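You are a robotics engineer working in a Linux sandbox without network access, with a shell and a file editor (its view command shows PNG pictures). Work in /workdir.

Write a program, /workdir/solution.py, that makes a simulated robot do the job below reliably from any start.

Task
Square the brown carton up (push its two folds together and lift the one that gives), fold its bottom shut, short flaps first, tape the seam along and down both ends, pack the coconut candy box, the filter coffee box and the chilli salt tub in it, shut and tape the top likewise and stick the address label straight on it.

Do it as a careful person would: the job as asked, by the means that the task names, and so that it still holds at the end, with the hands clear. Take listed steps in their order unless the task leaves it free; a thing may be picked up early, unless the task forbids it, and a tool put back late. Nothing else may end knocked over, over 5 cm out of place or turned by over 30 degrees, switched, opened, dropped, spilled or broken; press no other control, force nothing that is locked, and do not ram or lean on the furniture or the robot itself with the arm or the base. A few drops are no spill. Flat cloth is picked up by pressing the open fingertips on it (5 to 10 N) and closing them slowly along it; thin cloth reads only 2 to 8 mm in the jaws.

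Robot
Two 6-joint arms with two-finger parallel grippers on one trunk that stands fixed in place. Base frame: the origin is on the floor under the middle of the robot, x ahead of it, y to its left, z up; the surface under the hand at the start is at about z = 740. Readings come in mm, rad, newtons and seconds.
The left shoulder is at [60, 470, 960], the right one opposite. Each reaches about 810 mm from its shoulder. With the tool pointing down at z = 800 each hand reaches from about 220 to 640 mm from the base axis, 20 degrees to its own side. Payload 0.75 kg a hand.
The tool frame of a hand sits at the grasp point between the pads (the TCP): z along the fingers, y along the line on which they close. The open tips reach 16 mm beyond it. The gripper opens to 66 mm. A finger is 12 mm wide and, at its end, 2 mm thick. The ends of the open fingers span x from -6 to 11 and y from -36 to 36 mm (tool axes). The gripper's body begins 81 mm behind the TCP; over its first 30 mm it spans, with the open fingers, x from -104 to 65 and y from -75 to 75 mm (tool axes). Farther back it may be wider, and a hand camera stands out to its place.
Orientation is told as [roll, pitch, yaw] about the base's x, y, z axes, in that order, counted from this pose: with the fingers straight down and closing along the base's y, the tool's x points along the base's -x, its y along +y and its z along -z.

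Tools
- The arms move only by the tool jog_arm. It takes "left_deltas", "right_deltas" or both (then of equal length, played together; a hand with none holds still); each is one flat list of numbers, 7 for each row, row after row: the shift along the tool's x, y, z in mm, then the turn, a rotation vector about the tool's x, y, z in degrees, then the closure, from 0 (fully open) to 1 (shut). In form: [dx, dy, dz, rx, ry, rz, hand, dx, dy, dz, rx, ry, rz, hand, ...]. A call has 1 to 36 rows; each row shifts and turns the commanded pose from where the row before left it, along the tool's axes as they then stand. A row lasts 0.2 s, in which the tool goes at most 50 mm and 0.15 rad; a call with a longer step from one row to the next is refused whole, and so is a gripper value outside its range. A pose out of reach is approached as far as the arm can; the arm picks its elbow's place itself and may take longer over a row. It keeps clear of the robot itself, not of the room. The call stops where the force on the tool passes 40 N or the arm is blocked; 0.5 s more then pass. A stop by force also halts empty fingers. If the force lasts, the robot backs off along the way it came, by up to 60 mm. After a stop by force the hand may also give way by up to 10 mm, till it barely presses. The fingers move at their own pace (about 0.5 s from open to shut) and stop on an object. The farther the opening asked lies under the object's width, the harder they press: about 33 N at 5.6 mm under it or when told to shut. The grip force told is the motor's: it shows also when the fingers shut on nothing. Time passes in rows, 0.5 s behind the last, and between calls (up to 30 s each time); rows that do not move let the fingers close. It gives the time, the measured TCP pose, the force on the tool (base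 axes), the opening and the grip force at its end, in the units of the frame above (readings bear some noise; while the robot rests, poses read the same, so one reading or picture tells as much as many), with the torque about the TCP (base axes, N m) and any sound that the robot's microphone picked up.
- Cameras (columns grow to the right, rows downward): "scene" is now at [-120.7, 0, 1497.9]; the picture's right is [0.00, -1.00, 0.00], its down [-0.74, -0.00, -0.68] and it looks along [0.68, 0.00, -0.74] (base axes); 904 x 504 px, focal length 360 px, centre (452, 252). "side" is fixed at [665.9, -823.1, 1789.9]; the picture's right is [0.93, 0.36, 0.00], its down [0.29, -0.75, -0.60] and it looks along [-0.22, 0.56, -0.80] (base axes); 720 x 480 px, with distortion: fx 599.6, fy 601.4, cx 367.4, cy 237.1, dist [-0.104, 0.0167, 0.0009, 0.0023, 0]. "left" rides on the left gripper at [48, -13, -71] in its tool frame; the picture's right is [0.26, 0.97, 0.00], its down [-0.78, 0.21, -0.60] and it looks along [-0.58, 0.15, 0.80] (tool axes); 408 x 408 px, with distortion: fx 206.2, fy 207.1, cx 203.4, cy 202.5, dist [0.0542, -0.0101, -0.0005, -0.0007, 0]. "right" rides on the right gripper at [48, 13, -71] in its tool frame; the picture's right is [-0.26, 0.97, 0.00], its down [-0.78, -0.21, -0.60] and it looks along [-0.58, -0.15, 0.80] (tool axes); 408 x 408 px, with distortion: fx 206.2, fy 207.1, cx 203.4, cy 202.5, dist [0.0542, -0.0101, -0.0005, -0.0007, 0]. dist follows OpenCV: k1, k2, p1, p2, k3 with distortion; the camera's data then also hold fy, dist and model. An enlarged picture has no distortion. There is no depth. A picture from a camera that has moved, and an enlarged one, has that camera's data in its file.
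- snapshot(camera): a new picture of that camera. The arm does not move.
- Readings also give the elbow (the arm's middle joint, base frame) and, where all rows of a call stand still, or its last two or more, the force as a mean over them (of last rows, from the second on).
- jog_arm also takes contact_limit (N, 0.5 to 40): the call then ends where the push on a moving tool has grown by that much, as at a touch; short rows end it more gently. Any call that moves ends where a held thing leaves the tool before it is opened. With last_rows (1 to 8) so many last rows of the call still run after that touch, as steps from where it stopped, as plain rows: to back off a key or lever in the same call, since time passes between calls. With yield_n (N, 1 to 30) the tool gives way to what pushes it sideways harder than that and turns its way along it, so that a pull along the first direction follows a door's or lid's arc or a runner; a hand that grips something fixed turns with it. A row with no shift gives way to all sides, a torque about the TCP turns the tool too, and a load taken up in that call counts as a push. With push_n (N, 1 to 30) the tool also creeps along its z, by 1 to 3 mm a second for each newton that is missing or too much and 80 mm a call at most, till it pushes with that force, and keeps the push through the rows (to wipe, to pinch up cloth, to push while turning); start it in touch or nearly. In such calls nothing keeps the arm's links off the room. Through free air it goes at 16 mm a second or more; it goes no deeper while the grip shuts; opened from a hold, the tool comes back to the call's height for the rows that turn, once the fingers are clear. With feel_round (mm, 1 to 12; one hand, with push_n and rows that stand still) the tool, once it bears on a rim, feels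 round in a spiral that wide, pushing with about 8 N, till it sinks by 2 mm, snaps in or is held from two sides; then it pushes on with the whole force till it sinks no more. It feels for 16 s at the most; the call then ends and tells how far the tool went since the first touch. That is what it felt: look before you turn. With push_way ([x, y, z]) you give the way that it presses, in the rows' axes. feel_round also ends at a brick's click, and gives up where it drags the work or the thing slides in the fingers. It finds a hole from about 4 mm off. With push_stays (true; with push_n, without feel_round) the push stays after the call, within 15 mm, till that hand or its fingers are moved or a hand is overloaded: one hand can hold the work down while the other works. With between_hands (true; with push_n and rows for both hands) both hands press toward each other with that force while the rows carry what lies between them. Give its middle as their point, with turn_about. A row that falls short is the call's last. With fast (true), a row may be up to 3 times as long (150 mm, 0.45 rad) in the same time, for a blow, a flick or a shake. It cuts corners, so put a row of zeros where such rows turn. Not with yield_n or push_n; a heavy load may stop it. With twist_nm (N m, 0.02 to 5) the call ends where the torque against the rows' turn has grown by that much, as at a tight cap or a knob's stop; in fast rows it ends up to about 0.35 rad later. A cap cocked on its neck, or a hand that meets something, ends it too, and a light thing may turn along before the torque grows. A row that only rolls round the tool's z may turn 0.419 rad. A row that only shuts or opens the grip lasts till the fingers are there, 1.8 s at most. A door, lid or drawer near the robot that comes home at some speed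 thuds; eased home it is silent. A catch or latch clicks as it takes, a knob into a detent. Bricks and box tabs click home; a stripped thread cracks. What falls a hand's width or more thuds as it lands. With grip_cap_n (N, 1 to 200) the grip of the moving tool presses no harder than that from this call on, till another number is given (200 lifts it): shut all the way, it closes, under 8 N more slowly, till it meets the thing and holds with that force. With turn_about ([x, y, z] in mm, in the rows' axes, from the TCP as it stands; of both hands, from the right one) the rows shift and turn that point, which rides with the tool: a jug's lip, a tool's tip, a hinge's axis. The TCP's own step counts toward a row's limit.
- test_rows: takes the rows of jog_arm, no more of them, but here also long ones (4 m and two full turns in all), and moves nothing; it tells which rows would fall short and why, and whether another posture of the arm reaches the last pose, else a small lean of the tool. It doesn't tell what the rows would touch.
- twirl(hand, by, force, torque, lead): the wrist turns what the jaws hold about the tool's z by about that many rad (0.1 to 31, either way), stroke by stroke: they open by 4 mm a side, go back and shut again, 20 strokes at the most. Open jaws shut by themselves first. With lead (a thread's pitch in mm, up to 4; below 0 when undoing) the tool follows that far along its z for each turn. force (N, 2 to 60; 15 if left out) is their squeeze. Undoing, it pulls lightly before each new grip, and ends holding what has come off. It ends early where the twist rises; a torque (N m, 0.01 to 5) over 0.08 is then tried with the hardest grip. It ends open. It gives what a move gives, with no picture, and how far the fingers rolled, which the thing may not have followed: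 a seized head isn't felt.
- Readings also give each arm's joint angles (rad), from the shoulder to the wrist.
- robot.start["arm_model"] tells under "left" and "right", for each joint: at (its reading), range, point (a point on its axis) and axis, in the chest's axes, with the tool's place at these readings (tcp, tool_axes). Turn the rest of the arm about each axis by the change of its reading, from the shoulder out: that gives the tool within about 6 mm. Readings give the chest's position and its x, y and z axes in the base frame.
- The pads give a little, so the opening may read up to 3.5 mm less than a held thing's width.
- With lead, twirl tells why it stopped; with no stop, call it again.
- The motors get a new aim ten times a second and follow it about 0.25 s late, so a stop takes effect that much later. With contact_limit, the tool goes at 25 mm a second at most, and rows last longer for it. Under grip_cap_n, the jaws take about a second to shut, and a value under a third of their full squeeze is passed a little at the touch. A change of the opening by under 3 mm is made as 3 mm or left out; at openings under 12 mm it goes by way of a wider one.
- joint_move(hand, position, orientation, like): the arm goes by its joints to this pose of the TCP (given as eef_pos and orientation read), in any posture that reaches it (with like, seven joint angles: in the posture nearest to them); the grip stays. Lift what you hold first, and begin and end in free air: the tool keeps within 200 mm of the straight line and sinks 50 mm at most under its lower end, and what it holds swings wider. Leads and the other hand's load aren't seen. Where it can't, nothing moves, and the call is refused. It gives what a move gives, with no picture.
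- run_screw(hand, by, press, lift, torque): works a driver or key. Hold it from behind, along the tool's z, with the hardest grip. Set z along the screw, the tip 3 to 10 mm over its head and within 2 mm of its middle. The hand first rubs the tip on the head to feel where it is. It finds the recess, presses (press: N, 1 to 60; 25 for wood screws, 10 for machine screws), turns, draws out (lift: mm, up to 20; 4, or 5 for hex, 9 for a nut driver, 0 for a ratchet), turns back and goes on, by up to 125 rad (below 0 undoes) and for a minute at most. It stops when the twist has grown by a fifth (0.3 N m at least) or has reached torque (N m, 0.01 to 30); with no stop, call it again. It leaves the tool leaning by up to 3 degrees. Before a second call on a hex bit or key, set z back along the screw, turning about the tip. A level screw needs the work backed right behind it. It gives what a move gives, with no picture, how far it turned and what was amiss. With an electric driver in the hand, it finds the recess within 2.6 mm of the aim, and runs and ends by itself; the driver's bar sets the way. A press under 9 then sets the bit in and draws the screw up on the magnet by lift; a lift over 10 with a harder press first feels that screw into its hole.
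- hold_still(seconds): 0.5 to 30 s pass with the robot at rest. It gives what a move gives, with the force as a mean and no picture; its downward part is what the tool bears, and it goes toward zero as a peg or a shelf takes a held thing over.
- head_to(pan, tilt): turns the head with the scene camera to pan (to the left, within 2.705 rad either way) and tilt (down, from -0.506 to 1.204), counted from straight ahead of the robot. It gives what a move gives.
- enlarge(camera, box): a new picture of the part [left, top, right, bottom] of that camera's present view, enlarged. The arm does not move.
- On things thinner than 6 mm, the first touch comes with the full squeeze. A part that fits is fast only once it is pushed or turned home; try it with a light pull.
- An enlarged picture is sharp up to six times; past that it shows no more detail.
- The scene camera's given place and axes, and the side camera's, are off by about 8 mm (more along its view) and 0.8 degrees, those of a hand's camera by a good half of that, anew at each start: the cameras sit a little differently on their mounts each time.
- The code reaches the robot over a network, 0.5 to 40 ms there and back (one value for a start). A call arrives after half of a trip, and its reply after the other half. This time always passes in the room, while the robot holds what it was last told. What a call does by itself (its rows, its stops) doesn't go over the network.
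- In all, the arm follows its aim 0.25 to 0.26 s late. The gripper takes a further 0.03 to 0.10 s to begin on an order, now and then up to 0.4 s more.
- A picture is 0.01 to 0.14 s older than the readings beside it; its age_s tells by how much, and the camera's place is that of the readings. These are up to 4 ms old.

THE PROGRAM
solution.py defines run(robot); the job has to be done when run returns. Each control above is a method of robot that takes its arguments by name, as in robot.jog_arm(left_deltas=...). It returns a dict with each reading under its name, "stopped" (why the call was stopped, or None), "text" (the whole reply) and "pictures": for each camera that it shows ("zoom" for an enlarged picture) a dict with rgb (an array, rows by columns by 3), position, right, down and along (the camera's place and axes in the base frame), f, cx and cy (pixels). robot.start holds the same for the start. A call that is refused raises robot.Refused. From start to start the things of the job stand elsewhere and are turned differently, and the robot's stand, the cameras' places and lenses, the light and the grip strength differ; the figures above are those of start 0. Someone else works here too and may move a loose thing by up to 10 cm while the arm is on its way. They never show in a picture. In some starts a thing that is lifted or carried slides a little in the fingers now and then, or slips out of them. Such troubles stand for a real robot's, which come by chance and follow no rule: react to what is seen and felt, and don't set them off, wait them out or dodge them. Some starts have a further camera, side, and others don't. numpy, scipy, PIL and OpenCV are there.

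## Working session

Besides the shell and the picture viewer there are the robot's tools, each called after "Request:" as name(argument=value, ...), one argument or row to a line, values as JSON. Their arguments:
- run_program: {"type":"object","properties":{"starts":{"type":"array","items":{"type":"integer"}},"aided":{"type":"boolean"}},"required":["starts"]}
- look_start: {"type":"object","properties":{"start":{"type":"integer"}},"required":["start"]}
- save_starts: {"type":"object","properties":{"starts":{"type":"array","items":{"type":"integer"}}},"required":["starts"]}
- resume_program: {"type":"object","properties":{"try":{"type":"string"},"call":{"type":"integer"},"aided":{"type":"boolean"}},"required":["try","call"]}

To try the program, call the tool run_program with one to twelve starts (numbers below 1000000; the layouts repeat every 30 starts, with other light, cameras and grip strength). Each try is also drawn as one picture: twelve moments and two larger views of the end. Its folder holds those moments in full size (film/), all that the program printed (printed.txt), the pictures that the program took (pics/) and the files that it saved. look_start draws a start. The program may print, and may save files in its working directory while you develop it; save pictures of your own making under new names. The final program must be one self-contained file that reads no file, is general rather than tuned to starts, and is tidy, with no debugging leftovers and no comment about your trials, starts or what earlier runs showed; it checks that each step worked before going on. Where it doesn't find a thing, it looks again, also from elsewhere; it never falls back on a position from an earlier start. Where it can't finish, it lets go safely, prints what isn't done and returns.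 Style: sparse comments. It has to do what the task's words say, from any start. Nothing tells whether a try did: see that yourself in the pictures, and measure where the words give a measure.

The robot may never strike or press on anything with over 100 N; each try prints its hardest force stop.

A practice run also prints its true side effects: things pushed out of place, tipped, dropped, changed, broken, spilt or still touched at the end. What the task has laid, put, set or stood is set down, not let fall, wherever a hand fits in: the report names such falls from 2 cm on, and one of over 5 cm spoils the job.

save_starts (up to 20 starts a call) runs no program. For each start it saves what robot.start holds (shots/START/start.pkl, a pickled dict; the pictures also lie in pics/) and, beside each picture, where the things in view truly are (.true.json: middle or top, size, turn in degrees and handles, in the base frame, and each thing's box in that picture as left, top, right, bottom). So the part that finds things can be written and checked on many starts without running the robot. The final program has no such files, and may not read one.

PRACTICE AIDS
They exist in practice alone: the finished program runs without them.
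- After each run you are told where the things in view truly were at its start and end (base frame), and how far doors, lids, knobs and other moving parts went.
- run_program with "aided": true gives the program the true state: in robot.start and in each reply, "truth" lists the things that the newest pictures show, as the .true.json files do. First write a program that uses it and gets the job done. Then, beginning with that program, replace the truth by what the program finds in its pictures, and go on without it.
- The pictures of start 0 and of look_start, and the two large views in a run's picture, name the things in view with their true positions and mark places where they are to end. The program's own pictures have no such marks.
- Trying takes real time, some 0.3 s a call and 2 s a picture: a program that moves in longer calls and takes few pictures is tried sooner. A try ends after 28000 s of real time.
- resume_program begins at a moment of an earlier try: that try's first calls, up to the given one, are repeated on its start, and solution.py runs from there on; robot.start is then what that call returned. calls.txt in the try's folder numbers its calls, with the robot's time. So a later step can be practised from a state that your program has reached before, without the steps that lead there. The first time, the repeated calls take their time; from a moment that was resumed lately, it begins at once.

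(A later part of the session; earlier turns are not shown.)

```bash
cd /workdir && cat src/e_erect.py src/f_close.py
```

```text
# ---------------------------------------------------------------- squaring the carton up

CRACKED, SQUARE = 10, 80


def see_lying(job, corners, free=(0, 1, 2, 3)):
    guess = [np.r_[job.lying[:3], corner, 0] for corner in corners]
    job.lying = find_lying(job.rig.look(vec(job.lying[0], job.lying[1] - 40, TABLE + 60), 420), guess, list(free))
    print('lying', job.lying.round(1), truth_lying(job))  # DEV
    return Pose(vec(*job.lying[:2], TABLE), Rz(job.lying[2])), job.lying[3]


def at_folds(flat, force, angle, lean, radius=164):
    """The left fingertips at the left fold, the right ones at the right fold when its wall has risen by that angle."""
    anchor, P = flat.at(0, 113, 0), flat.at(0, -110 - radius * cos(angle), 1 + radius * sin(angle))
    return (Way(anchor, flat.R @ frame(vec(0, -sin(24), -cos(24)), -X), 0, flat.R @ vec(0, -force, -6)),
            Way(P, flat.R @ aimed(90, 90 - lean), 0, unit(anchor - P) * force))


def beside_folds(flat, by, z):
    return [Way(w.P + flat.R @ vec(0, by * s, z), w.R, 0) for w, s in zip(at_folds(flat, 0, 0, 28), (1, -1))]


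def roomiest_place(job):
    def worth(P):
        flat = Pose(P, np.eye(3))
        outline = flat.place(cuboid(range(-131, 132, 26), (113, -274), (5,)))
        leaning = flat.place(cuboid(range(-131, 132, 26), (113,), (0,)))
        hands = *beside_folds(flat, 12, 0), chock(flat, 0, 12), chock(flat, 91), chock(flat, 91, 30, 1), *at_ends(Pose(P + Z * 127, flat.R), 130, 5, -90)
        room = clearance(np.vstack([outline, *[leaning + (Y + Z) * d for d in (30, 60, 80)], *map(hand_points, hands)]), obstacles(job))
        return min(room, 20) - abs(P[1] + 130) / 20 - abs(P[0] - job.work[0] - 10) / 10

    xs = np.arange(max(335, job.edge + 80), 425, 10)
    return max((vec(x, y, TABLE) for x in xs for y in range(-220, -59, 5)), key=worth)


def make_room(job):
    """Slide the flat carton, under two fingertips, to where both folds can be got at."""
    rig, goal = job.rig, roomiest_place(job)
    print('goal', goal, [round(clearance(hand_points(w), obstacles(job))) for w in beside_folds(Pose(goal, np.eye(3)), 12, 0)])  # DEV

    def presses(pose, heights=(TABLE + 16,) * 2, force=ZERO):
        dip = np.interp(pose.P[1], (-200, -80), (52, 78))
        return (Way(pose.at(0, 80, heights[0] - TABLE), pose.R @ aimed(-60, dip), 0, force),
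                Way(pose.at(0, -225, heights[1] - TABLE), pose.R @ aimed(45, 88), 0, force))

    for attempt in range(4):
        flat = see_flat(job)
        print('flat', job.lying.round(1), truth_lying(job))  # DEV
        if norm(flat.P - goal) < 12 + 6 * attempt and abs(flat.yaw) < 4 + 2 * attempt:
            return
        stations = [Pose(flat.P + (goal - flat.P) * u, Rz(flat.yaw * (1 - u))) for u in np.linspace(0, 1, 5)]
        drag = unit(goal - flat.P) * 2.5
        rig.enter([raised(presses(flat), 95)] + [presses(station) for station in stations])
        rig.both(raised(presses(flat), 30))
        if norm(see_flat(job).P - flat.P) < 15:
            rig.both(presses(flat), presses(flat, force=-Z * 9), step=12)
            rig.settle(*rig.arms)
            heights = [arm.goal.P[2] for arm in rig.arms]
            print('settled', vec(*heights) - TABLE, lags(job))  # DEV
            rig.both(*[presses(station, heights, drag - Z * 9) for station in stations], step=12, turn=.05, hold=1)
            rig.both(raised(presses(stations[-1]), 10), step=15)
        rig.withdraw()
    raise Failed('the flat carton did not slide')


def crack(job):
    """Push the two folds together and lift the right one until the walls have parted."""
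    rig, left = job.rig, job.left
    flat = see_flat(job)

    def pairs(*stages):
        return [at_folds(flat, *stage) for stage in stages]

    rig.enter([beside_folds(flat, 14, 130), beside_folds(flat, 14, 0), *pairs((0, 12, 4), (0, 66, 15))])
    rig.both(beside_folds(flat, 14, 45))
    if norm(see_flat(job).P - flat.P) > 8:
        raise Failed('the carton has been moved')
    rig.both(beside_folds(flat, 14, 12), step=15)
    if not job.touches:
        touch_table(job)
        rig.both([Way(arm.now.P + Z * 3) for arm in rig.arms])
        flat = see_flat(job)
    rig.both(beside_folds(flat, 12, 2.5), beside_folds(flat, -2, 2), *pairs((10, 0, 28)), step=4)
    print('pushed', lags(job))  # DEV
    rig.both(*pairs((10, 12, 28)), step=10)
    for sweep in range(6):
        rig.both(*pairs(*[(16 + 2 * sweep, 12, lean) for lean in np.linspace(30, 4, 16)[::1 - sweep % 2 * 2]]), turn=.05)
        print('sweep', sweep, lags(job))  # DEV
        if left.now.P[1] < left.goal.P[1] - 18:
            break
        if see_lying(job, (2, 8, 15), range(5))[1] > 8:
            rig.both(*pairs((12, 25, 15), (8, 40, 15), (6, 55, 15), (5, 66, 15)), step=15, hold=8)
            print('top', lags(job), truth_lying(job))  # DEV
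            rig.both(*pairs((5, 55, 15), (4, 40, 15), (3, 28, 15), (0, 24, 15, 185)), step=15)
            job.right.shift(flat.R @ vec(0, -20, 30))
            if see_lying(job, (2, 20, 35, 50))[1] < CRACKED:
                raise Failed('the carton fell flat again')
            return
    rig.both(*pairs((5, 0, 28)), beside_folds(flat, 14, 10), step=10)
    raise Failed('the folds did not give')


def notch(wall, angle, beyond=0, push=0, down=0):
    """The right hand astride the raised fold, pushing it towards the left fold and down.

    The fingers open as the corner does, for their tips would not slide on it.
    """
    fold = wall.at(0, -113 - (160 + beyond) * cos(angle), 6 + (160 + beyond) * sin(angle))
    slope = max(angle, 58)
    upper, lower = wall.R @ Y * 42, wall.R @ vec(0, cos(slope), -sin(slope)) * 22
    R = frame(np.cross(upper - lower, wall.R @ X), wall.R @ -X)
    return Way(fold + (upper + lower) / 2, R, norm(upper - lower), unit(wall.at(0, HALF_LENGTH, 0) - fold) * push - Z * down)


def chock(wall, angle, away=0, up=0, push=0):
    """The left fingertips behind the left fold, leaning out of the way of its wall."""
    z = np.interp(angle, (62, 91), (1.5, 12))
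    return Way(wall.at(0, 117 + away, z + up), wall.R @ aimed(-90, min(70, 147 - angle)) @ Rz(180), 40,
               wall.R @ vec(0, 1, .6 * (angle < 65)) * -push)


def square(job):
    """Raise the wall well past upright and keep it there a while, so that it springs back to square."""
    rig, left, right = job.rig, job.left, job.right
    rig.withdraw()
    wall, corner = see_lying(job, (job.lying[3],))
    first = notch(wall, corner, 4)
    near = chock(wall, corner, 12, 14), first.moved(wall.R @ vec(0, -30, 15))
    rise = [(chock(wall, angle, push=push), notch(wall, angle, 0, push, down)) for angle, push, down in (
        (30, 10, 0), (42, 8, 0), (52, 6, 0), (62, 5, 1), (72, 5, 2), (82, 5, 2), (91, 5, 3), (91, 5, 14)) if angle > corner]
    upright = chock(wall, 91, 30, 1), notch(wall, 100, 0, 2, 15)
    over = [notch(wall, angle, 0, 1, down) for angle, down in ((112, 12), (124, 9), (136, 7))]
    back = [notch(wall, *stage).opened(62) for stage in ((122, 6), (110, 11), (95, 20), (85, 35), (75, 70))]
    rig.enter([raised(near, 80)] + rise + [upright])
    if norm(see_lying(job, (corner,))[0].P - wall.P) > 8:
        raise Failed('the carton has been moved')
    rig.both(near)
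    rig.both((chock(wall, corner, 10, 2), first), (chock(wall, corner, push=3), first), step=7)
    rig.both(*rise[:-4], step=12) if rise[:-4] else 0  # DEV
    print('half', lags(job), truth_lying(job))  # DEV
    rise = rise[-4:]  # DEV
    rig.both(*rise, step=12)
    print('risen', lags(job), truth_lying(job))  # DEV
    rig.both(upright, step=12)
    print('upright', lags(job), truth_lying(job))  # DEV
    left.go(chock(wall, 91, 45, 40), chock(wall, 91, 110, 110), step=20)
    left.park()
    right.go(over[0], step=12)
    print('past', lags(job))  # DEV
    if see_lying(job, (40, 70, 90, 112))[1] > 100:
        right.go(*over[1:], step=12)
        rig.wait(8)
        print('over', lags(job), truth_lying(job))  # DEV
        right.go(*back[:2], step=15)
    right.go(*back[2:], step=15)
    if see_lying(job, (25, 45, 75, 90, 105))[1] < SQUARE:
        raise Failed('the carton is not square')


def square_up(job):
    if not job.tries or see_lying(job, (2, 20, 45, 70, 95))[1] < CRACKED:
        make_room(job)
        crack(job)
    if job.lying[3] < SQUARE:
        square(job)


# ---------------------------------------------------------------- standing and turning the carton

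INVERTED, UPRIGHT = TABLE + LONG_HINGE + FLAP, TABLE + LONG_HINGE + BOARD


def see_box(job, upper, corner=90):
    """Where the standing carton is; job.box holds the guess, `upper` the folds of its upper flaps."""
    z = job.box.P[2]
    lower = STRAIGHT if z == INVERTED else SHUT

    def shape(x, y, yaw, angle=corner):
        return Pose(vec(x, y, z), Rz(yaw)).place(carton_shape(angle, upper, lower))

    def find(sight):
        count = 3 if corner else 4
        starts = [(*job.box.P[:2] + d, job.box.yaw, 90)[:count] for d in ((0, 0), (40, 0), (-40, 0), (0, 40), (0, -40))]
        x, quality = sight.fit([(shape, ['card'], ['table'])], starts, (8, 8, 4, 4)[:count])
        print('box', x.round(1), round(quality, 2), round(sight.explained(shape(*x), 'card'), 2), truth_box(job))  # DEV
        if quality < .88 or sight.explained(shape(*x), 'card') < .8:
            raise Failed('the standing carton is not seen')
        return x

    x = search(job.rig, find, job.box.P + Z * 20, 440)
    job.box = Pose(vec(*x[:2], z), Rz(x[2]))
    return job.box


def unmoved(job, upper):
    before = job.box
    box = see_box(job, upper)
    if norm(box.P - before.P) > 10 or abs(box.yaw - before.yaw) > 5:
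        raise Failed('the carton has been moved')


def at_ends(pose, reach, dip, roll, gap=58):
    """Both hands before the end walls; roll turns them about the carton's length."""
    return tuple(Way(pose.at(0, s * reach, 0), pose.R @ Ry(roll) @ aimed(-90 * s, dip), gap) for s in (1, -1))


def squeezing(pair, force):
    towards = unit(pair[1].P - pair[0].P) * force
    return pair[0].pushing(towards), pair[1].pushing(-towards)


def set_back(job, upper):
    """Move the standing carton to the work place, between both hands."""
    rig, box = job.rig, job.box
    dip, z = (5, INVERTED) if box.P[2] == INVERTED else (30, UPRIGHT + 8)

    def held(u, reach=112, up=0):
        P = box.P + (job.work - box.P) * u
        return at_ends(Pose(vec(*P[:2], z + up), Rz(box.yaw * (1 - u))), reach, dip, 0)

    carry = [held(0), held(0, up=10), held(.5, up=10), held(1, up=10), held(1, up=-4)]
    rig.withdraw()
    rig.enter([held(0, 170, 80), held(0, 135)] + carry + [held(1, 170, 70)])
    unmoved(job, upper)
    rig.both(held(0, 135, 5))
    rig.both(held(0), *[squeezing(pair, 14) for pair in carry], carry[-1], held(1, 128, -2), step=10, turn=.06)
    rig.both(held(1, 170, 70))
    rig.park()
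    job.box = Pose(vec(*job.work[:2], box.P[2]), np.eye(3))


def centred(job, upper):
    """Where the standing carton is, after setting it back if it was off the work place."""
    box = see_box(job, upper)
    if norm(box.P[:2] - job.work[:2]) < 20 and abs(box.yaw) < 8:
        return box
    set_back(job, upper)
    return see_box(job, upper)


def stand(job):
    """Squeeze the end walls and roll the carton on to its top flaps."""
    rig = job.rig
    wall, corner = see_lying(job, (job.lying[3],))
    start = wall.at(0, -127 * cos(corner), 127)
    end = vec(job.work[0] + 44, job.work[1], INVERTED)

    def held(u, reach=112, up=0, skew=5):
        return at_ends(Pose(start + (end - start) * u + Z * up, Rz(wall.yaw * (1 - u))), reach, skew, 90 * u - 90)

    carry = [held(0, up=60)] + [held(u, up=90) for u in np.linspace(0, 1, 7)[1:]]
    rig.withdraw()
    rig.enter([held(0, 170, 110, 18), held(0, 140)] + carry + [held(1, 170, 40)])
    if norm(see_lying(job, (corner,))[0].P - wall.P) > 10:
        raise Failed('the carton has been moved')
    rig.both(held(0, 145, 20), held(0, 130))
    rig.both(held(0), squeezing(held(0), 16), step=10, hold=1)
    print('squeeze', lags(job), truth_box(job))  # DEV
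    rig.both(*[squeezing(pair, 16) for pair in carry], step=20, turn=.1)
    print('rolled', lags(job), truth_box(job))  # DEV
    rig.both(squeezing(held(1, up=-6), 16), step=10, hold=1)
    print('down', lags(job), truth_box(job))  # DEV
    rig.both(held(1, up=-6), held(1, 125, -6), step=8)
    rig.both(held(1, 190, 60))
    job.box = Pose(vec(*job.work[:2], INVERTED), np.eye(3))
    see_box(job, STRAIGHT, None)


# ---------------------------------------------------------------- folding the flaps

LID = LONG_HINGE + BOARD


def on_flap(box, out, angle, radius, aside=ZERO):
    """A point on the outside of the upper flap whose wall faces `out`."""
    hinge = out * vec(HALF_WIDTH, HALF_LENGTH, 0) + Z * (LONG_HINGE if out[0] else SHORT_HINGE)
    return box.at(*hinge + (Z * cos(angle) - out * sin(angle)) * radius + (out * cos(angle) + Z * sin(angle)) * BOARD + aside)


def fold_short_flaps(job):
    rig, box = job.rig, job.box

    def pair(angle, radius, force=0):
        dip = 20 + max(0, angle - 20) / 4
        return tuple(Way(on_flap(box, Y * s, angle, radius), box.R @ aimed(-90 * s, dip), 60,
                         box.R @ vec(0, s * cos(angle), sin(angle)) * -force) for s in (1, -1))

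    fold = [pair(0, 62), pair(20, 62, 3), pair(40, 62, 3), pair(60, 50, 3), pair(80, 50, 3), pair(100, 50, 3)]
    rig.enter([pair(-45, 95), pair(-15, 65)] + fold)
    unmoved(job, STRAIGHT)
    rig.both(pair(-15, 65))
    rig.both(*fold, step=12)
    rig.wait(3)
    print('shorts', lags(job), truth_box(job))  # DEV
    short = max(arm.now.P[2] - arm.goal.P[2] for arm in rig.arms)
    rig.both(pair(70, 50), pair(30, 62), pair(-20, 80), step=20)
    if short > 12:
        raise Failed('the short flaps did not go down')


def crease(job):
    """Pinch the right short flap against its wall, so that it stays level by itself."""
    right, box = job.right, job.box

    def way(lean, depth, inside, gap=OPEN):
        return Way(box.at(0, inside - HALF_LENGTH - 1, SHORT_HINGE - depth), box.R @ frame(vec(0, sin(lean), -cos(lean)), -X), gap)

    down = [way(5, -95, 25), way(5, -45, 25), way(5, 0, 22), way(15, 20, 20), way(20, 32, 16, 60)]
    right.enter(down)
    right.go(*down[1:], step=14)
    right.go(way(20, 32, 12, 40), way(20, 32, 12, 18), hold=3)
    job.rig.wait(5)
    print('crease', lags(job), truth_box(job))  # DEV
    pinched = right.gap
    right.go(way(20, 32, 16), hold=2)
    right.go(*down[-2::-1], step=20)
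    if pinched > 28:
        raise Failed('the short flap did not crease')


def holding_flaps(box, height=0):
    return Way(box.at(0, 78, LID + height), box.R @ aimed(-90, 30), OPEN)


def fold_long_flaps(job):
    """The left hand, astride the near flap, keeps the left short flap level until the far flap lies on it."""
    rig, left, right, box = job.rig, job.left, job.right, job.box

    def astride(y, z, gap=56):
        return Way(box.at(-68, y, SHORT_HINGE + z), box.R @ aimed(-90, 25), gap)

    def far(angle, radius, force=0):
        return Way(on_flap(box, X, angle, radius, Y * 20), box.R @ aimed(110, 46), 0,
                   box.R @ vec(cos(angle), 0, sin(angle)) * -force)

    def near(angle, radius, force=0):
        return Way(on_flap(box, -X, angle, radius, Y * 78 + X * OPEN / 2), box.R @ aimed(-90, 30), OPEN,
                   box.R @ vec(-cos(angle), 0, sin(angle)) * -force)

    fold = [(0, 66, 0), (15, 66, 5), (40, 62, 5), (65, 54, 5), (90, 47, 8)]
    right.enter([far(-20, 110), far(-20, 72)] + [far(*f) for f in fold])
    pin = astride(76, 0, 40)
    left.go(astride(150, 70), astride(80, 62))
    left.go(astride(76, 0), pin, pin.pushing(-Z * 12), step=12, hold=1)
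    print('pin', lags(job), truth_box(job))  # DEV
    right.go(far(-20, 72))
    rig.both(*[(pin.pushing(box.R @ X * force * cos(angle) - Z * 12), far(angle, radius, force))
               for angle, radius, force in fold], step=12, hold=1)
    print('far', lags(job), truth_box(job))  # DEV
    if right.now.P[2] - right.goal.P[2] > 12:
        right.go(far(40, 66), far(-5, 75), far(-20, 110), step=15)
        left.go(pin, astride(76, 30, 44), astride(78, 66, 44), astride(150, 70), step=15)
        raise Failed('the far long flap did not go down')
    left.go(pin, astride(76, 30, 44), astride(78, 66, 44), step=15)
    job.folded = True
    rig.both(*[(near(angle, radius, force), far(*fold[-1]).pushing(box.R @ X * -force * cos(angle) - Z * 10))
               for angle, radius, force in fold], step=12, hold=1)
    print('near', lags(job), truth_box(job))  # DEV
    left.go(holding_flaps(box).pushing(-Z * 14))
    right.go(far(*fold[-1][:2]), far(60, 70), far(60, 70).moved(vec(0, -140, 50)))
    print('held', lags(job), truth_box(job))  # DEV


def hold_flaps(job):
    """Press both long flaps down from above, unless the left hand is on them already."""
    left = job.left
    if left.parked:
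        box = centred(job, (70, 90, 70, 90))
        left.enter([holding_flaps(box, 80).moved(Y * 100), holding_flaps(box, 70), holding_flaps(box)])
        left.go(holding_flaps(box, 70))
        left.go(holding_flaps(box), holding_flaps(box).pushing(-Z * 14), step=10, hold=1)
    if left.now.P[2] - left.goal.P[2] > 10:
        raise Failed('the long flaps do not lie flat')


def shut(job):
    if not job.folded:
        centred(job, STRAIGHT)
        fold_short_flaps(job)
        see_box(job, (0, 55, 0, 55))
        crease(job)
        see_box(job, (0, 55, 0, 90))
        fold_long_flaps(job)
    hold_flaps(job)
```

```bash
cd /workdir && cat src/g_tape.py src/i_label.py src/z_run.py dev/tail.py
```

```text
# ---------------------------------------------------------------- the tape gun

IN_LINE = frame(-X, Z)


def gun_in_hand(tilt, slip, across):
    """The gun's pose in the tool's axes."""
    R = Rx(1) @ Ry(tilt) @ IN_LINE
    return Pose(vec(across, 0, 6) + R @ (X * slip - GRIP), R)


def find_held_gun(sight, hand):
    def placed(*parts):
        return lambda *x: [hand.place(gun_in_hand(*x).place(points)) for points in parts]

    layer = placed(GUN_HANDLE, GUN_ROLL), ['card', 'red'], ['table', 'white']
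    x, quality = sight.fit([layer], [(tilt, 0, -4) for tilt in range(-45, 31, 15)], (4, 6, 3), doubt=vec(90, 20, 4))
    print('held gun', x.round(1), round(quality, 2), gun_in_hand(*x).at(*ROLLER).round(1), end=' ')  # DEV
    if quality < .85 or sight.share(placed(GUN_ROLL)(*x), 'card') < .15:
        raise Failed('the tape gun is not seen in the hand')
    return x


def see_held_gun(job):
    """Look at the hanging gun edge-on, and make its roller the working point."""
    rig, right = job.rig, job.right
    right.work_with(ZERO)
    hand = Pose(*right.now[:2])
    x = find_held_gun(rig.look(hand.at(0, 0, 100), 320), hand)
    job.gun = gun_in_hand(*x)
    right.load = job.gun.at(30, 0, 0), Z * 4.5
    print(gun_rel(job))  # DEV
    return x[0]


def showing_gun(job, lean=0):
    P = vec(job.work[0], -490, TABLE + 290)
    return Way(P, Rz(heading(P - job.rig.wide.origin) + 90) @ Ry(-lean) @ DOWN, 0)


def take_gun(job):
    """Lift the gun by its handle; its weight swings it down until it hangs in line with the fingers."""
    rig, right = job.rig, job.right
    gun = search(rig, find_gun, job.gun_home.P)
    right.work_with(ZERO)

    def way(shift, lean=15, gap=58):
        return Way(gun.at(*GRIP + shift), gun.R @ Ry(-lean) @ DOWN, gap)

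    def lift():
        return [way(vec(10, 0, 80), 15, 0), way(vec(0, 0, 160), 8, 0), way(vec(-20, 0, 250), 0, 0), showing_gun(job)]

    right.enter([way(Z * 110), way(ZERO)] + lift())
    gun = search(rig, find_gun, gun.P)
    if job.gun_left and norm(gun.P - job.gun_left.P) > 15:
        job.gun_home = gun
    job.gun_left = gun
    right.go(way(Z * 110), way(Z * 40))
    right.go(way(ZERO), step=15)
    right.grip(0, grip_cap_n=200)
    if not 15 < right.gap < 28:
        right.grip(58)
        raise Failed('the handle of the tape gun is not in the fingers')
    job.gun, job.gun_left = gun_in_hand(0, 0, -4), None
    right.load = Z * 60, Z * 3.5
    right.go(*lift(), step=20)
    lean = -see_held_gun(job) + 17
    for _ in range(3):
        right.go(showing_gun(job, lean), turn=.08, hold=2)
        right.go(showing_gun(job, 10), turn=.08, hold=1)
        if see_held_gun(job) > 9:
            break
        lean += 10
    right.work_with(job.gun.at(*ROLLER))


def put_gun_back(job):
    """Stand the gun on its nose and let it down about that."""
    right, home = job.right, job.gun_home
    tilt = heading(job.gun.R[::-2, 0])
    right.work_with(ZERO)

    def way(pitch, lean, up=0):
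        P = home.at(141, -17, -29) + home.R @ Ry(pitch) @ vec(-235, 0, 29)
        return Way(P + Z * up, home.R @ Ry(-lean) @ DOWN, 0)

    right.go(way(70, tilt + 20, 70), way(70, tilt + 20, 20), turn=.1)
    right.load = Z * 60, Z * 3
    right.go(way(68, tilt + 20), way(50, 28), way(30, 20), way(15, 15), way(0, 15, -1), step=14)
    right.load = ZERO, ZERO
    print('laid', lags(job), truth_gun(job).P)  # DEV
    right.grip(50)
    job.gun = None
    right.shift(Z * 130, step=25)
    right.work_with(TIP)
    gun = search(job.rig, find_gun, home.P)
    print('back', gun.P - home.P, gun.yaw - home.yaw)  # DEV
    if norm(gun.P - home.P) > 35 or abs(wrap(gun.yaw - home.yaw)) > 20:
        raise Failed('the tape gun is not back in its place')
    job.gun_left = gun


# ---------------------------------------------------------------- taping

END = HALF_LENGTH + BOARD
ON_TOP, ON_END, DOWN_END = LID + 12.5, END + 12.5, LID - 66


def rolling(job, y, z, slant):
    """The roller at that place over the seam, with the gun slanting to the right."""
    box = job.box
    return Way(box.at((-2, -2, -10, 8, -16, 14)[job.tries], y, z), box.R @ Rx(slant) @ DOWN @ IN_LINE @ job.gun.R.T, 0)


def hover(job, *stations):
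    job.right.go(*[rolling(job, *station) for station in stations], turn=.1)


def stroke(job, push, *stations):
    """Set the roller on at the first station with just that force, and roll it through the others."""
    rig, left, right = job.rig, job.left, job.right
    push, ways = job.box.R @ push, [rolling(job, *station) for station in stations]
    hold = left.goal
    braced = hold.pushing(hold.F - push * vec(.7, .7, 0))
    trace(job, 'hover')  # DEV
    right.go(ways[0].moved(-14 * unit(push)), step=12)
    rig.both((braced, right.goal.pushing(push)), step=5)
    rig.settle(right)
    trace(job, 'on')  # DEV
    miss = right.goal.P - ways[0].P
    for way in ways[1:]: rig.both((braced, way.moved(miss).pushing(push)), step=10, turn=.08); trace(job, 'at')  # DEV
    rig.both(*[(braced, way.moved(miss).pushing(push)) for way in ways[1:]], step=10, turn=.08)  # FINAL
    rig.both((hold, ways[-1].moved(-10 * unit(push))), step=12)


def bare_spots(sight, box, spots):
    """Those of the spots (y, z) on the seam's line that look no different from the card beside them."""
    def tint(y, z, xs):
        return sight.tint(box.place(cuboid(xs, (y,), (z,))))

    print([round(norm(tint(*spot, range(-9, 10, 2)) - tint(*spot, [*range(-62, -40, 2), *range(42, 64, 2)])), 2) for spot in spots])  # DEV
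    return [spot for spot in spots
            if norm(tint(*spot, range(-9, 10, 2)) - tint(*spot, [*range(-62, -40, 2), *range(42, 64, 2)])) < .07]


def seam_is_bare(job):
    return len(bare_spots(job.rig.look(job.box.at(0, 0, LID), 260), job.box, [(y, LID) for y in range(-45, 20, 10)])) > 3


def tack(job):
    """A first piece of tape keeps the long flaps down."""
    hover(job, (-240, ON_TOP + 10, 30), (-130, ON_TOP + 40, 40), (0, ON_TOP + 18, 40))
    stroke(job, -Z * 8, (0, ON_TOP, 40), (-70, ON_TOP, 40))
    hover(job, (-220, ON_TOP + 50, 40))
    if seam_is_bare(job):
        raise Failed('the tape has not taken')


def holding(box, x, height=0):
    return Way(box.at(x, 50, LID + height), box.R @ aimed(-42, 35), 0)


def hold_down(job, x):
    """The left fingertips press on the top, x from the seam."""
    left, box = job.left, job.box
    left.go(Way(left.goal.P), Way(left.goal.P + Z * 10), holding(box, x, 20), step=20)
    left.go(holding(box, x, 4), holding(box, x, 4).pushing(-Z * 20), step=10)
    job.rig.settle(left)


def run_tape(job):
    """Up the left end, along the seam and down the right end, where the blade cuts."""
    left, box = job.left, job.box
    left.withdraw()
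    left.enter([holding(box, -54, 30).backed(60), holding(box, -54), holding(box, 0)])
    hold_down(job, -54)
    hover(job, (-110, ON_TOP + 45, 38), (ON_END + 22, ON_TOP + 25, 25), (ON_END + 18, LID - 20, 12), (ON_END + 12, DOWN_END, 3))
    stroke(job, -Y * 6, (ON_END - 10, DOWN_END, 3), (ON_END - 10, LID + 6, 8))
    hover(job, (ON_END + 5, ON_TOP + 20, 15), (60, ON_TOP + 18, 25))
    stroke(job, -Z * 8, (60, ON_TOP, 25), (95, ON_TOP, 25), (-END - 25, ON_TOP, 30))
    hover(job, (-ON_END - 40, ON_TOP + 5, 45), (-ON_END - 25, LID - 20, 64))
    hold_down(job, 0)
    stroke(job, Y * 7, *[(-ON_END - 4, LID - depth, slant) for depth, slant in ((20, 64), (-6, 64), (56, 64), (56, 42))])
    hover(job, (-ON_END - 120, DOWN_END + 30, 30))
    trace(job, 'off')  # DEV
    left.withdraw()


def clear_gun(job):
    """From wherever the roller is, take the gun up and to the right of the carton."""
    right, box = job.right, job.box
    _, y, z = (right.now.P - box.P) @ box.R
    if right.point[2] > 100 and y > -ON_END - 60:
        aside = 20 * np.sign(y) * (z < LID + 8)
        right.go(right.now.moved(box.R @ vec(0, aside, 10)), rolling(job, y + aside, ON_TOP + 40, 25 if y > 0 else 40),
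                 rolling(job, -220, ON_TOP + 50, 40), step=20)


def check_tape(job):
    rig, box = job.rig, job.box
    views = at_ends(Pose(box.at(0, 0, LID + 10), box.R), END + 80, 32, 0, OPEN)
    rig.enter([raised(views, 40), views])
    rig.both(views)
    box = see_box(job, SHUT)
    bare = bare_spots(rig.look(box.at(0, 0, LID), 260), box, [(y, LID) for y in range(-104, 105, 13)])
    for arm in rig.arms:
        bare += bare_spots(arm.look(), box, [(END * arm.outward[1], LID - depth) for depth in (12, 23, 34, 45)])
    return bare


def tape(job):
    hold_flaps(job)
    see_box(job, SHUT)
    if not job.gun: take_gun(job); mark(job, 'gun')  # DEV
    take_gun(job)  # FINAL
    if seam_is_bare(job):
        tack(job)
    run_tape(job)
    put_gun_back(job)
    if check_tape(job):
        raise Failed('the tape does not cover the seam and both ends')


def turn_over(job):
    """Squeeze the end walls at the carton's balance and roll it upright."""
    rig, start = job.rig, see_box(job, SHUT)
    end = vec(*job.work[:2], UPRIGHT)
    first, high, last = INVERTED - 10, INVERTED + 45, UPRIGHT + 10

    def held(u, z, dip, reach=112):
        P = start.P + (end - start.P) * u
        return at_ends(Pose(vec(*P[:2], z), Rz(start.yaw * (1 - u))), reach, dip, 180 - 180 * u)

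    carry = [held(0, first + 30, -8)] + [held(u, high, 14 * u - 7) for u in np.linspace(0, 1, 13)[1:-1]] + [held(1, INVERTED, 7)]
    away = held(1, last + 70, 30, 190)
    rig.enter([held(0, high, -20, 190), held(0, first, -20, 140)] + carry + [held(1, last, 30), away])
    unmoved(job, SHUT)
    rig.both(held(0, first + 10, -20, 150), held(0, first, -20, 130))
    rig.both(held(0, first, -20), squeezing(held(0, first, -20), 16), step=10, hold=1)
    print('squeeze', lags(job), truth_box(job))  # DEV
    rig.both(squeezing(carry[0], 16), step=10)  # DEV
    print('lifted', lags(job), truth_box(job))  # DEV
    rig.both(*[squeezing(pair, 16) for pair in carry], step=20, turn=.1)
    print('rolled', lags(job), truth_box(job))  # DEV
    rig.both(squeezing(held(1, last + 32, 13), 16), squeezing(held(1, last + 12, 23), 16), step=12, hold=1)  # DEV
    print('low', lags(job), truth_box(job))  # DEV
    rig.both(squeezing(held(1, last - 4, 30), 16), step=12, hold=1)
    print('down', lags(job), truth_box(job))  # DEV
    rig.both(held(1, last - 2, 30), held(1, last + 2, 30, 125), step=8)
    rig.both(away)
    job.box, job.folded = Pose(end, np.eye(3)), False
    see_box(job, STRAIGHT)


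# ---------------------------------------------------------------- the label

def pinching(label, x, z, dip, gap=0):
    """The fingers above and below the near end of a label at that pose."""
    return Way(label.at(x, 0, z), label.R @ aimed(0, dip) @ Rz(90), gap)


def label_place(box):
    return Pose(box.at(-39, 0, LID), box.R @ Rz(-90))


def laying(place):
    """The drooping end touches first, and stays where it is while the rest comes down."""
    return [pinching(place, *s) for s in ((-100, 110, 8), (-36, 58, 8), (-36, 32, 8), (-39, 12, 28))]


def take_label(job):
    left, label = job.left, see_label(job)
    path = [pinching(label, *s) for s in ((-95, 90, 30, 26), (-80, -3, 24, 26), (-42, -3, 24, 26), (-45, 35, 24), (-60, 110, 15))]
    left.enter(path + laying(label_place(job.box)))
    left.go(path[1], step=20)
    share = job.rig.look(label.P, 240).share([label.place(LABEL)], 'white')
    print('label share', round(share, 2))  # DEV
    if share < .45:
        raise Failed('the label has been moved')
    left.go(path[2], step=10)
    left.grip(0, grip_cap_n=200)
    print('pinch', lags(job), truth_label(job, label))  # DEV
    left.go(path[3], step=10)
    left.go(path[4], *laying(label_place(job.box))[:2], step=20, hold=3)


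def find_held_label(sight, way):
    """The pose that the label in the fingers would have if it lay level."""
    level = Pose(way.P, Rz(heading(way.R[:, 2])))

    def pose(along, aside, yaw):
        return Pose(level.at(0, aside, 0), level.R @ Rz(yaw)).at(42 + along, 0, 0), level.R @ Rz(yaw)

    def shape(along, aside, yaw, droop):
        P, R = pose(along, aside, yaw)
        start, parts = P - R @ vec(57, 0, -2), []
        for dip in (8, 8 + droop * .7, 8 + droop):
            parts.append(Pose(start, R @ Ry(dip)).place(cuboid((0, 38), (-38, 38), (0,))))
            start = start + R @ Ry(dip) @ X * 38
        return parts

    x, quality = sight.fit([(shape, ['white'], ['card', 'table'])], [(0, 0, yaw, 30) for yaw in (-20, 0, 20)], (4, 4, 4, 8))
    print('held label', x.round(1), round(quality, 2))  # DEV
    if quality < .8:
        raise Failed('the label is not seen in the fingers')
    return x


def stick_label(job):
    rig, left, right = job.rig, job.left, job.right
    rig.withdraw()
    centred(job, SHUT)
    take_label(job)
    box = see_box(job, SHUT)
    place = label_place(box)
    along, aside, yaw, _ = find_held_label(rig.look(left.now.P + vec(0, -45, -15), 220), left.now)
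    R = place.R @ Rz(-yaw)
    hand = Pose(place.at(-42 - along, 0, 0) + R @ vec(42, -aside, 0), R)
    print(truth_label(job, place))  # DEV
    path = laying(hand)

    def pressing(x, z=0, force=0, gap=36):
        return Way(place.at(x, 0, z), place.R @ aimed(180, 65), gap, -Z * force)

    def dab(x):
        right.go(pressing(x, 20), pressing(x), pressing(x, 0, 12), step=12, hold=3)
        print('dab', lags(job), truth_label(job, place))  # DEV
        right.go(pressing(x), pressing(x, 20), step=12)

    right.enter([pressing(110, 90), pressing(38, 25), pressing(-45)])
    left.go(*path[1:], step=8, turn=.06)
    print('laid', lags(job), truth_label(job, place))  # DEV
    dab(38)
    dab(4)
    left.go(path[-1].moved(Z * 3).opened(12), hold=3)
    left.go(pinching(hand, -80, 24, 28, 12), pinching(hand, -150, 80, 28, 12), step=12)
    dab(-38)
    hold = holding_flaps(box).moved(box.R @ Y * 14)
    left.go(hold.moved(vec(0, 40, 70)), hold.moved(Z * 15), hold, hold.pushing(-Z * 20), step=20)
    for gap in (16, 56):
        right.go(pressing(-48, 15, 0, gap), pressing(-48, 0, 0, gap), pressing(-48, 0, 6, gap), pressing(48, 0, 6, gap),
                 pressing(48, 0, 0, gap), pressing(48, 20, 0, gap), step=12)
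        print('wiped', lags(job), truth_label(job, place), truth_box(job)[:34])  # DEV
    rig.withdraw()
    check_label(job)


def check_label(job):
    place = label_place(see_box(job, SHUT))
    label = search(job.rig, lambda sight: find_label(sight, place.P[2], lambda p: norm(p - place.P[:2]) < 60), place.P)
    print('label at', ((label.P - place.P) @ job.box.R).round(1), round(wrap(label.yaw - place.yaw, 180), 1), truth_label(job, place))  # DEV
    shot(job, 'end', job.box.at(0, 0, 30), 300)  # DEV
    if abs(wrap(label.yaw - place.yaw, 180)) > 8:
        raise Failed('the label is not straight')


# ---------------------------------------------------------------- the job

STEPS = [('finding the things', survey, 2), ('squaring the carton up', square_up, 5), ('standing it bottom up', stand, 3),
         ('folding the bottom shut', shut, 4), ('taping the bottom', tape, 6), ('turning the carton upright', turn_over, 3),
         ('packing the goods', pack, 8), ('folding the top shut', shut, 4), ('taping the top', tape, 6),
         ('sticking the label on', stick_label, 2)]


def let_go(job):
    """Put the tape gun down if it is in the hand, and park both arms."""
    for _ in range(3):
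        try:
            if job.gun and job.right.gap > 10:
                clear_gun(job)
                put_gun_back(job)
            job.gun = None
            return job.rig.withdraw()
        except Failed as failure:
            print('While letting go:', failure)


def attempt(job, name, step, tries):
    tries = min(tries, TRIES)  # DEV
    for job.tries in range(tries):
        try:
            step(job)
            return True
        except Failed as failure:
            print(f'Trouble {name}: {failure}.')
            trouble(job, failure)  # DEV
            let_go(job)
    return False


def run(robot):
    job = Job(Rig(robot))
    begin(job)  # DEV
    for done, step in enumerate(STEPS):
        if done < job.done: continue  # DEV
        if done >= LAST: return  # DEV
        if not attempt(job, *step):
            print('Not done:', ', '.join(name for name, _, _ in STEPS[done:]) + '.')
            return
        job.done = done + 1; mark(job, step[1].__name__)  # DEV
    print('The carton is packed, taped and labelled.')


# ================================================================ DEV
import pickle, glob, time, traceback
from PIL import Image
np.set_printoptions(linewidth=200, formatter={'float': lambda v: f'{v:.4g}' if abs(v) > .005 else '0'})
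TRUTH = {}
LAST = 99
TRIES = 2
_call = Rig.call
def _counted(self, tool, **k):
    self.n = getattr(self, 'n', 0) + 1
    r = _call(self, tool, **k)
    self.t = r.get('time', getattr(self, 't', 0))
    for t in r.get('truth') or []: TRUTH[t['name'].replace('brown carton ', '')] = t
    if r.get('stopped'): print('STOP', self.n, r['stopped'][:130])
    if 'as far as the arm can' in r.get('text', ''): print('SHORT', self.n, r['text'].split('as far as the arm can')[1][:100])
    for l in r.get('text', '').split('\n'):
        if 'heard' in l.lower(): self.heard = getattr(self, 'heard', []) + [l[7:70]]
    for h in SHOULDER:
        if h + '_wrist_force' in r: getattr(self, h).F = vec(*r[h + '_wrist_force'])
    return r
Rig.call = _counted
def truth(job):
    if 'truth' in job.rig.robot.start: job.rig.call('snapshot', camera='scene')
    return TRUTH
def truth_lying(job):
    T = truth(job)
    if 'brown carton' not in T: return ''
    c = T['brown carton']; return f"| true {c['centre']} {c['yaw'] + 90} tilt {c['tilt']} wall {T['left wall']['now']}"
def truth_box(job):
    T = truth(job)
    if not {'brown carton', 'left wall', 'right wall'} <= set(T): return ''
    c = T['brown carton']; P = (vec(*T['left wall']['centre']) + vec(*T['right wall']['centre'])) / 2
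    f = lambda e: [round(T.get(f'{n} {e} flap', {'now': -99})['now']) for n in ('back', 'left', 'front', 'right')]
    return f"| true {P.round()} {wrap(c['yaw'] + 90, 180)} tilt {c['tilt']} wall {T['left wall']['now']} bot {f('bottom')} top {f('top')}"
def lags(job):
    h = getattr(job.rig, 'heard', []); job.rig.heard = []
    return ' '.join(f"{a.side[0]} {(a.now.P - a.goal.P).round()} F{a.F.round()} w{a.gap:.0f}" for a in job.rig.arms) + (f' {h}' if h else '')
def compare(job):
    T = truth(job); out = []
    for n, p in [(g.name, p) for g, p in job.goods.items()] + [('red tape gun', job.gun_home), ('address label', job.label)]:
        if n in T: out.append(f"{n.split()[1]} {(p.P - T[n]['centre'])[:2].round(1)} {wrap(heading(p.R[:, 0]) - T[n]['yaw'], 90):.1f}")
    print('errors', *out, 'work', job.work)
def shot(job, name, P=None, size=420, side=True):
    P = vec(380, -220, 840) if P is None else P
    Image.fromarray(job.rig.look(P, size).rgb).save(name + 'c.png')
    c = SIDE.get('c')
    if c and side:
        s = Sight(dict(c, rgb=None), np.zeros(6)); u = s.project(P); h = vec(1.5, 1) * size * s.scale(P) / 2
        box = np.r_[np.maximum(u - h, 0), np.minimum(u + h, (720, 480))]
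        Image.fromarray(job.rig.call('enlarge', camera='side', box=[int(v) for v in box])['pictures']['zoom']['rgb']).save(name + 'i.png')
SIDE = {}
def plain(v):
    if isinstance(v, Pose): return ('@pose', v.P, v.R)
    if isinstance(v, Way): return ('@way', *v)
    if isinstance(v, Good): return ('@good', *v)
    if isinstance(v, Sight): return ('@sight', dict(v.picture, rgb=v.rgb[..., :0]))
    if isinstance(v, list): return [plain(x) for x in v]
    if isinstance(v, dict): return {plain(k): plain(x) for k, x in v.items()}
    return v
def unplain(v):
    if isinstance(v, tuple) and v and isinstance(v[0], str):
        if v[0] == '@pose': return Pose(*v[1:])
        if v[0] == '@way': return Way(*v[1:])
        if v[0] == '@good': return Good(*v[1:])
        if v[0] == '@sight': return Sight(v[1], np.zeros(6))
    if isinstance(v, list): return [unplain(x) for x in v]
    if isinstance(v, dict): return {unplain(k): unplain(x) for k, x in v.items()}
    return v
def objs(job): return job, job.rig, job.left, job.right
def mark(job, name):
    job.rig.wait(.5)
    st = [plain({k: v for k, v in o.__dict__.items() if k not in ('rig', 'robot', 'left', 'right', 'arms')}) for o in objs(job)]
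    with open('state2.pkl', 'ab') as f: pickle.dump((job.rig.t, np.r_[job.left.motors, job.right.motors], st, TRUTH, SIDE), f)
    print('MARK', name, job.rig.n, 't', round(job.rig.t))
def restore(job):
    import os
    t = job.rig.robot.start['time']; key = np.r_[job.left.motors, job.right.motors]; found = []
    for fn in sorted(glob.glob('../*_' + os.getcwd().split('_')[-1] + '/state2.pkl'), reverse=True)[:12]:
        with open(fn, 'rb') as f:
            while True:
                try: t1, k1, st, T, S = pickle.load(f)
                except EOFError: break
                found.append((abs(t1 - t) / (300 + t * 2) + np.abs(k1 - key).max(), fn, t1, st, T, S))
    d, fn, t1, st, T, S = min(found, key=lambda o: o[0])
    print('RESTORED', fn, round(d, 3), t1, t)
    if d > .12: raise SystemExit('NOT RESTORED')
    for o, d in zip(objs(job), st): o.__dict__.update({k: v for k, v in unplain(d).items() if k not in ('motors', 'told', 'gap', 'n')})
    job.packed = job.packed or []; TRUTH.update(T); SIDE.update(S); job.rig.wide.correct(job.rig.camera_error)
    job.rig.n = [s['n'] for s in st if 'n' in s][0]
def begin(job):
    robot = job.rig.robot; job.done = 0
    if robot.start['time'] > 0: restore(job)
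    elif 'side' in robot.start['pictures']: SIDE['c'] = dict(robot.start['pictures']['side'], rgb=None)
def trouble(job, e):
    print('  FAILED call', job.rig.n, 't', round(job.rig.t), lags(job), truth_box(job), [f'{l.name}:{l.lineno}' for l in traceback.extract_tb(e.__traceback__)[2:5]]); shot(job, f'fail{job.rig.n}')
import builtins
def print(*a, **k):
    with open('log.txt', 'a') as f: builtins.print(*a, **k, file=f)
    if a and str(a[0]).startswith(('Trouble', 'Not done', 'The carton is', 'While')): builtins.print(*a, **k)
IN_LINE_ = frame(-X, Z)
def truth_gun(job):
    T = truth(job)
    if 'red tape gun' not in T: return None
    g = T['red tape gun']; C = vec(*g['centre']); H = vec(*g['handles'][0]); R1 = job.right.now.R @ IN_LINE_ if C[2] > 800 else Rz(g['yaw'])
    def res(w):
        R = rot(w) @ R1; hx = math.hypot(R[0, 0], R[1, 0])
        return np.r_[(R @ vec(-93.2, -17, 0) - (H - C)) / .5, (math.acos(np.clip(R[2, 2], -1, 1)) / DEG - g['tilt']) / .4, hx * wrap(heading(R[:, 0]) - g['yaw']) / .4, w / .3]
    return Pose(C, rot(least_squares(res, np.ones(3) * .01).x) @ R1)
def gun_rel(job):
    G = truth_gun(job)
    if G is None: return ''
    w = job.right.now; p = w.P - w.R @ job.right.point
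    return f'| true roller in tool {(w.R.T @ (G.at(140, -50, 0) - p)).round(1)} turn {(rotvec(w.R.T @ G.R @ IN_LINE_.T) / DEG).round(1)}'
def roller(job):
    G = truth_gun(job); T = TRUTH
    if G is None: return lags(job)
    c = T['brown carton']; R = Rz(wrap(c['yaw'] + 90, 180)); P = (vec(*T['left wall']['centre']) + vec(*T['right wall']['centre'])) / 2
    h = getattr(job.rig, 'heard', []); job.rig.heard = []; M = R.T @ G.R
    return f"{(R.T @ (G.at(140, -50, 0) - P)).round()} psi {math.atan2(M[1, 0], -M[2, 0]) / DEG:.0f} tilt {M[0, 0] / DEG:.0f} F{job.right.F.round()} box {(P - job.box.P).round()} {h or ''}"
def truth_good(job, good, pose):
    T = truth(job)
    if good.name not in T: return ''
    g = T[good.name]
    return f"| good {(pose.R.T @ (vec(*g['centre']) - pose.P)).round()} yaw {wrap(g['yaw'] - pose.yaw, 180):.0f} tilt {g.get('tilt')}"
def truth_label(job, pose):
    g = truth(job).get('address label')
    return g and f"| label {(pose.R.T @ (vec(*g['centre']) - pose.P)).round()} yaw {wrap(g['yaw'] + 90 - pose.yaw, 180):.0f} tilt {g.get('tilt')}"
_arm_init = Arm.__init__
def _init(self, rig, side, reply):
    _arm_init(self, rig, side, reply if side in reply['pictures'] else dict(reply, pictures={side: {'rgb': np.random.randint(0, 255, (9, 9, 3))}}))
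Arm.__init__ = _init
def trace(job, what):
    r = job.right; b = job.box
    print(what, 'aim', ((r.goal.P - b.P) @ b.R).round(), 'lag', ((r.now.P - r.goal.P) @ b.R).round(), f'w{r.gap:.0f}', 'true', roller(job))
```

```bash
cd /workdir && cat dev/dry.py dev/sub.py dev/l.sh; cat dev/layouts.py | head -40; ls runs | tail -8
```

```text
"""Kinematic dry run: python3 dev/dry.py [layouts]"""
import sys, pickle, inspect, glob, math
sys.path.insert(0,'/workdir/dev')
from layouts import layout
src=''.join(open(f).read() for f in sorted(glob.glob('/workdir/src/[a-z]_*.py')))
exec('\n'.join(l if not l.endswith('# DEV') else '' for l in src.split('\n')))
GUNS=pickle.load(open('/workdir/dev/guns.pkl','rb'))
EDGES=pickle.load(open('/workdir/dev/edges.pkl','rb'))
W=type('W',(),{})()
def where():
    return [f.function for f in inspect.stack(0)[2:] if f.function not in ('go','play','both','shift','grip','<listcomp>','enter','jump','park','row','_row','fake_call','call','<dictcomp>')][0]
class Dummy:
    def share(s,*a): return 1
def fake_call(rig,tool,**k):
    for a in rig.arms:
        if tool=='jog_arm' and a.side+'_deltas' in k:
            a.motors=a.plan.copy(); a.gap=a.goal.gap
            if a.gap==0:
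                names=[f.function for f in inspect.stack(0)]
                if a.side=='right' and ('take_gun' in names or W.job.gun): a.gap=22
                if 'pick' in names or 'carry' in names: a.gap=W.good.width-1.5
    return {'text':'','stopped':None}
Rig.call=fake_call
Rig.look=lambda *a,**k: Dummy(); Arm.look=lambda *a: Dummy(); Rig.face=lambda *a: 0
def note(kind,val):
    key=(W.step,W.at,kind); W.notes[key]=min(val,W.notes.get(key,1e9))
def check(arm,q,jump=False):
    job=W.job; p,R=chain(arm.side,q)[:2]
    pts=hand_points(Way(p+R@TIP,R,arm.goal.gap))
    blocks=[(pose,vec(*g[2:5])/2) for g,pose in job.goods.items() if not (W.at in('pick','carry','pack_next','drag') and g==W.good or W.at=='drag' or g in job.packed)]
    ob=obstacles(job)[len(job.goods):]
    if W.at!='take_label': blocks+=ob[:2]
    if not job.gun and W.at not in('take_gun','put_gun_back'): blocks+=ob[2:7]
    if blocks: note(arm.side[0]+'-things',clearance(pts,blocks))
    note(arm.side[0]+'-table',pts[16:,2].min()-TABLE)
    if jump and job.box: note(arm.side[0]+'-jumpbox',clearance(pts,[(Pose(job.box.P+Z*(0 if job.box.P[2]==INVERTED or not job.folded else -40),job.box.R),vec(84,114,W.top if job.box.P[2]==INVERTED or not job.folded else 94))]))
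    note(arm.side[0]+'-room',100*min((q-LOW).min(),(HIGH-q).min()))
def _row(arm,way):
    q=arm.joints(way,arm.plan); note(arm.side[0]+'-swing',100*(.5-np.abs(q-arm.plan).max())); arm.plan,arm.goal=q,way; check(arm,q); return [0]*7
Arm.row=_row
_play=Rig.play
def play(rig,*a,**k):
    W.at=where(); return _play(rig,*a,**k)
Rig.play=play
def jump(arm,q):
    W.at=where()+'/jump'; W.top=54 if W.job.folded else 131
    for u in np.linspace(0,1,12)[1:]: check(arm,arm.plan+(q-arm.plan)*u,True)
    arm.plan=q; arm.motors=q.copy(); arm.goal=arm.way_at(q)
Arm.jump=jump
Rig.settle=lambda *a: 0
def resync(arm): arm.plan,arm.goal=arm.motors,arm.now
Arm.resync=resync
def touch_table(job): job.touches=[1]
def jitter(mm,deg): return vec(*W.rng.uniform(-mm,mm,2),0),Rz(W.rng.uniform(-deg,deg))
def see_flat(job):
    if where()=='make_room':
        W.n+=1
        if W.n==3:
            d,R=jitter(7,3); W.flat=Pose(roomiest_place(job)+d,R)
    job.lying=vec(*W.flat.P[:2],W.flat.yaw,2,0); return W.flat
def see_lying(job,corners,free=0):
    c={(2,8,15):12,(2,20,35,50):22,(40,70,90,112):112,(25,45,75,90,105):91}.get(corners,corners[0])
    job.lying[3]=c; return W.flat,c
def see_box(job,upper,corner=90):
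    if W.seen!=(W.step,where()) and where() not in('unmoved',):
        d,R=jitter(*W.spread); job.box=Pose(vec(*job.work[:2],job.box.P[2])+d,R)
    W.seen=(W.step,where()); return job.box
def see_label(job): return job.label
def see_goods(job): job.goods={g:p for g,p in job.goods.items() if g not in job.packed}
def search(rig,find,near=None,height=0): return W.job.gun_home
def find_held_gun(*a): return vec(W.rng.uniform(12,24),W.rng.uniform(-5,5),-3)
def seam_is_bare(job): return where()=='tape'
def bare_spots(*a): return []
def fit_good(sight,good,*a): W.good=good; return W.job.goods[good],1
_pick=pick
def pick(job,arm,grasp,onward): W.good=grasp.good; W.plan.append(arm.side[0]+grasp.good.colour); _pick(job,arm,grasp,onward)
_drag=drag
def drag(job,good):
    W.plan.append('drag'+good.colour); W.good=good; _drag(job,good); job.goods[good]=Pose(vec(*job.left.goal.P[:2],job.goods[good].P[2]),job.goods[good].R)
_li=look_inside
def look_inside(job,good):
    try: _li(job,good)
    except AttributeError: pass
    job.packed.append(good); job.carried=None
def find_held_label(*a): return vec(0,0,0,30)
def check_label(job): pass
def dry(i,seed=0,spread=(14,7),steps=None):
    T=layout(i); W.rng=np.random.default_rng(seed*100+i); W.notes={}; W.n=0; W.seen=0; W.spread=spread; W.plan=[]; W.packed={}
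    rig=Rig.__new__(Rig); rig.arms=[]
    for side in('left','right'):
        a=Arm.__new__(Arm); a.rig,a.side,a.zero,a.mount,a.point,a.load,a.gap=rig,side,np.zeros(6),ZERO,TIP,(ZERO,ZERO),OPEN
        a.outward=Y if side=='left' else -Y; a.goal=Way(gap=OPEN); a.motors=np.r_[PARKED,RESTING]; a.resync(); rig.arms.append(a)
    rig.left,rig.right=rig.arms; rig.wide=Dummy(); rig.wide.origin=vec(-120,0,1498)
    job=W.job=Job(rig); c=T['brown carton inside']; yaw=c['yaw']+90
    W.flat=Pose(vec(*c.get('top',c.get('centre'))[:2],TABLE)+Rz(yaw)@X*45,Rz(yaw))
    job.edge=EDGES.get(i,255); job.work=vec(np.clip(job.edge+90,365,410),WORK_Y,TABLE)
    g=GUNS[i]; job.gun_home=job.gun_left=Pose(vec(g[0],g[1],GUN_HEIGHT),Rz(g[2]))
    job.goods={g:Pose(vec(*T[g.name]['centre']),Rz(T[g.name]['yaw'])) for g in GOODS}
    l=T['address label']; job.label=Pose(vec(*l['centre']),Rz(l['yaw']+90))
    out=[]
    for n,(name,step,_) in enumerate(STEPS[1:],1):
        W.step=f'{n}{step.__name__}'
        try: step(job)
        except Failed as e:
            out.append(f'FAIL {W.step} {[f.function for f in inspect.trace()][1:3]} {str(e)[:70]}')
            job.gun=None
            for a in rig.arms: a.point=TIP; a.motors=np.r_[PARKED,RESTING]; a.resync()
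            if n<=2: job.box=Pose(vec(*job.work[:2],INVERTED),np.eye(3))
            if n==5: job.box,job.folded=Pose(vec(*job.work[:2],UPRIGHT),np.eye(3)),False
            if n==6: job.goods={}
    lim={'things':3,'table':3,'jumpbox':8,'room':4,'swing':20}
    out+=[f'{s}.{a}.{k}={v:.0f}' for (s,a,k),v in W.notes.items() if v<lim[k[2:]]]
    return out
if __name__=='__main__':
    for i in [int(a) for a in sys.argv[1:]] or range(30):
        print(i,*dry(i),W.plan,sep=' | ',flush=True)
def sub(fn,a,b):
    s=open(fn).read(); assert s.count(a)==1,(fn,s.count(a),a); open(fn,'w').write(s.replace(a,b))
def between(fn,a,b,new):
    s=open(fn).read(); i=s.index(a); j=s.index(b,i+1) if b else len(s); open(fn,'w').write(s[:i]+new+s[j:])
#!/bin/bash
# l.sh RUN|last [pattern] [width]: compact logs
r=$1; [ "$r" = last ] && r=$(ls /workdir/runs | tail -1 | cut -c1-3)
for d in /workdir/runs/${r}_start*; do echo "== ${d##*/}"; sed 's/ F\[[^]]*\]//g; s/aim //; s/q[01]\.[0-9]* e[01]\.[0-9]* //g; s/good [a-z]* \[[0-9. ]*\] //g; s/np.float32//g' $d/log.txt | grep -E "${2:-.}" | cut -c1-${3:-200}; done
import json,glob
def layout(i):
    T={}
    for fn in glob.glob(f'/workdir/shots/{i}/pics/*.true.json'):
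        t=json.load(open(fn)); t=t if isinstance(t,list) else t.get('things',t)
        for x in t: T[x['name']]=x
    return T
if __name__=='__main__':
    for i in range(30):
        T=layout(i)
        print(i,*[f"{n.split()[1][:4]} {T[n]['centre'][0]:.0f},{T[n]['centre'][1]:.0f},{T[n]['yaw']:.0f}" if n in T else '-' for n in ('red tape gun','coconut candy box','filter coffee box','chilli salt tub','address label')],sep=' | ')
081_start27
082_start18
082_start19
082_start24
082_start3
083_start18
084_start18
085_start18
```

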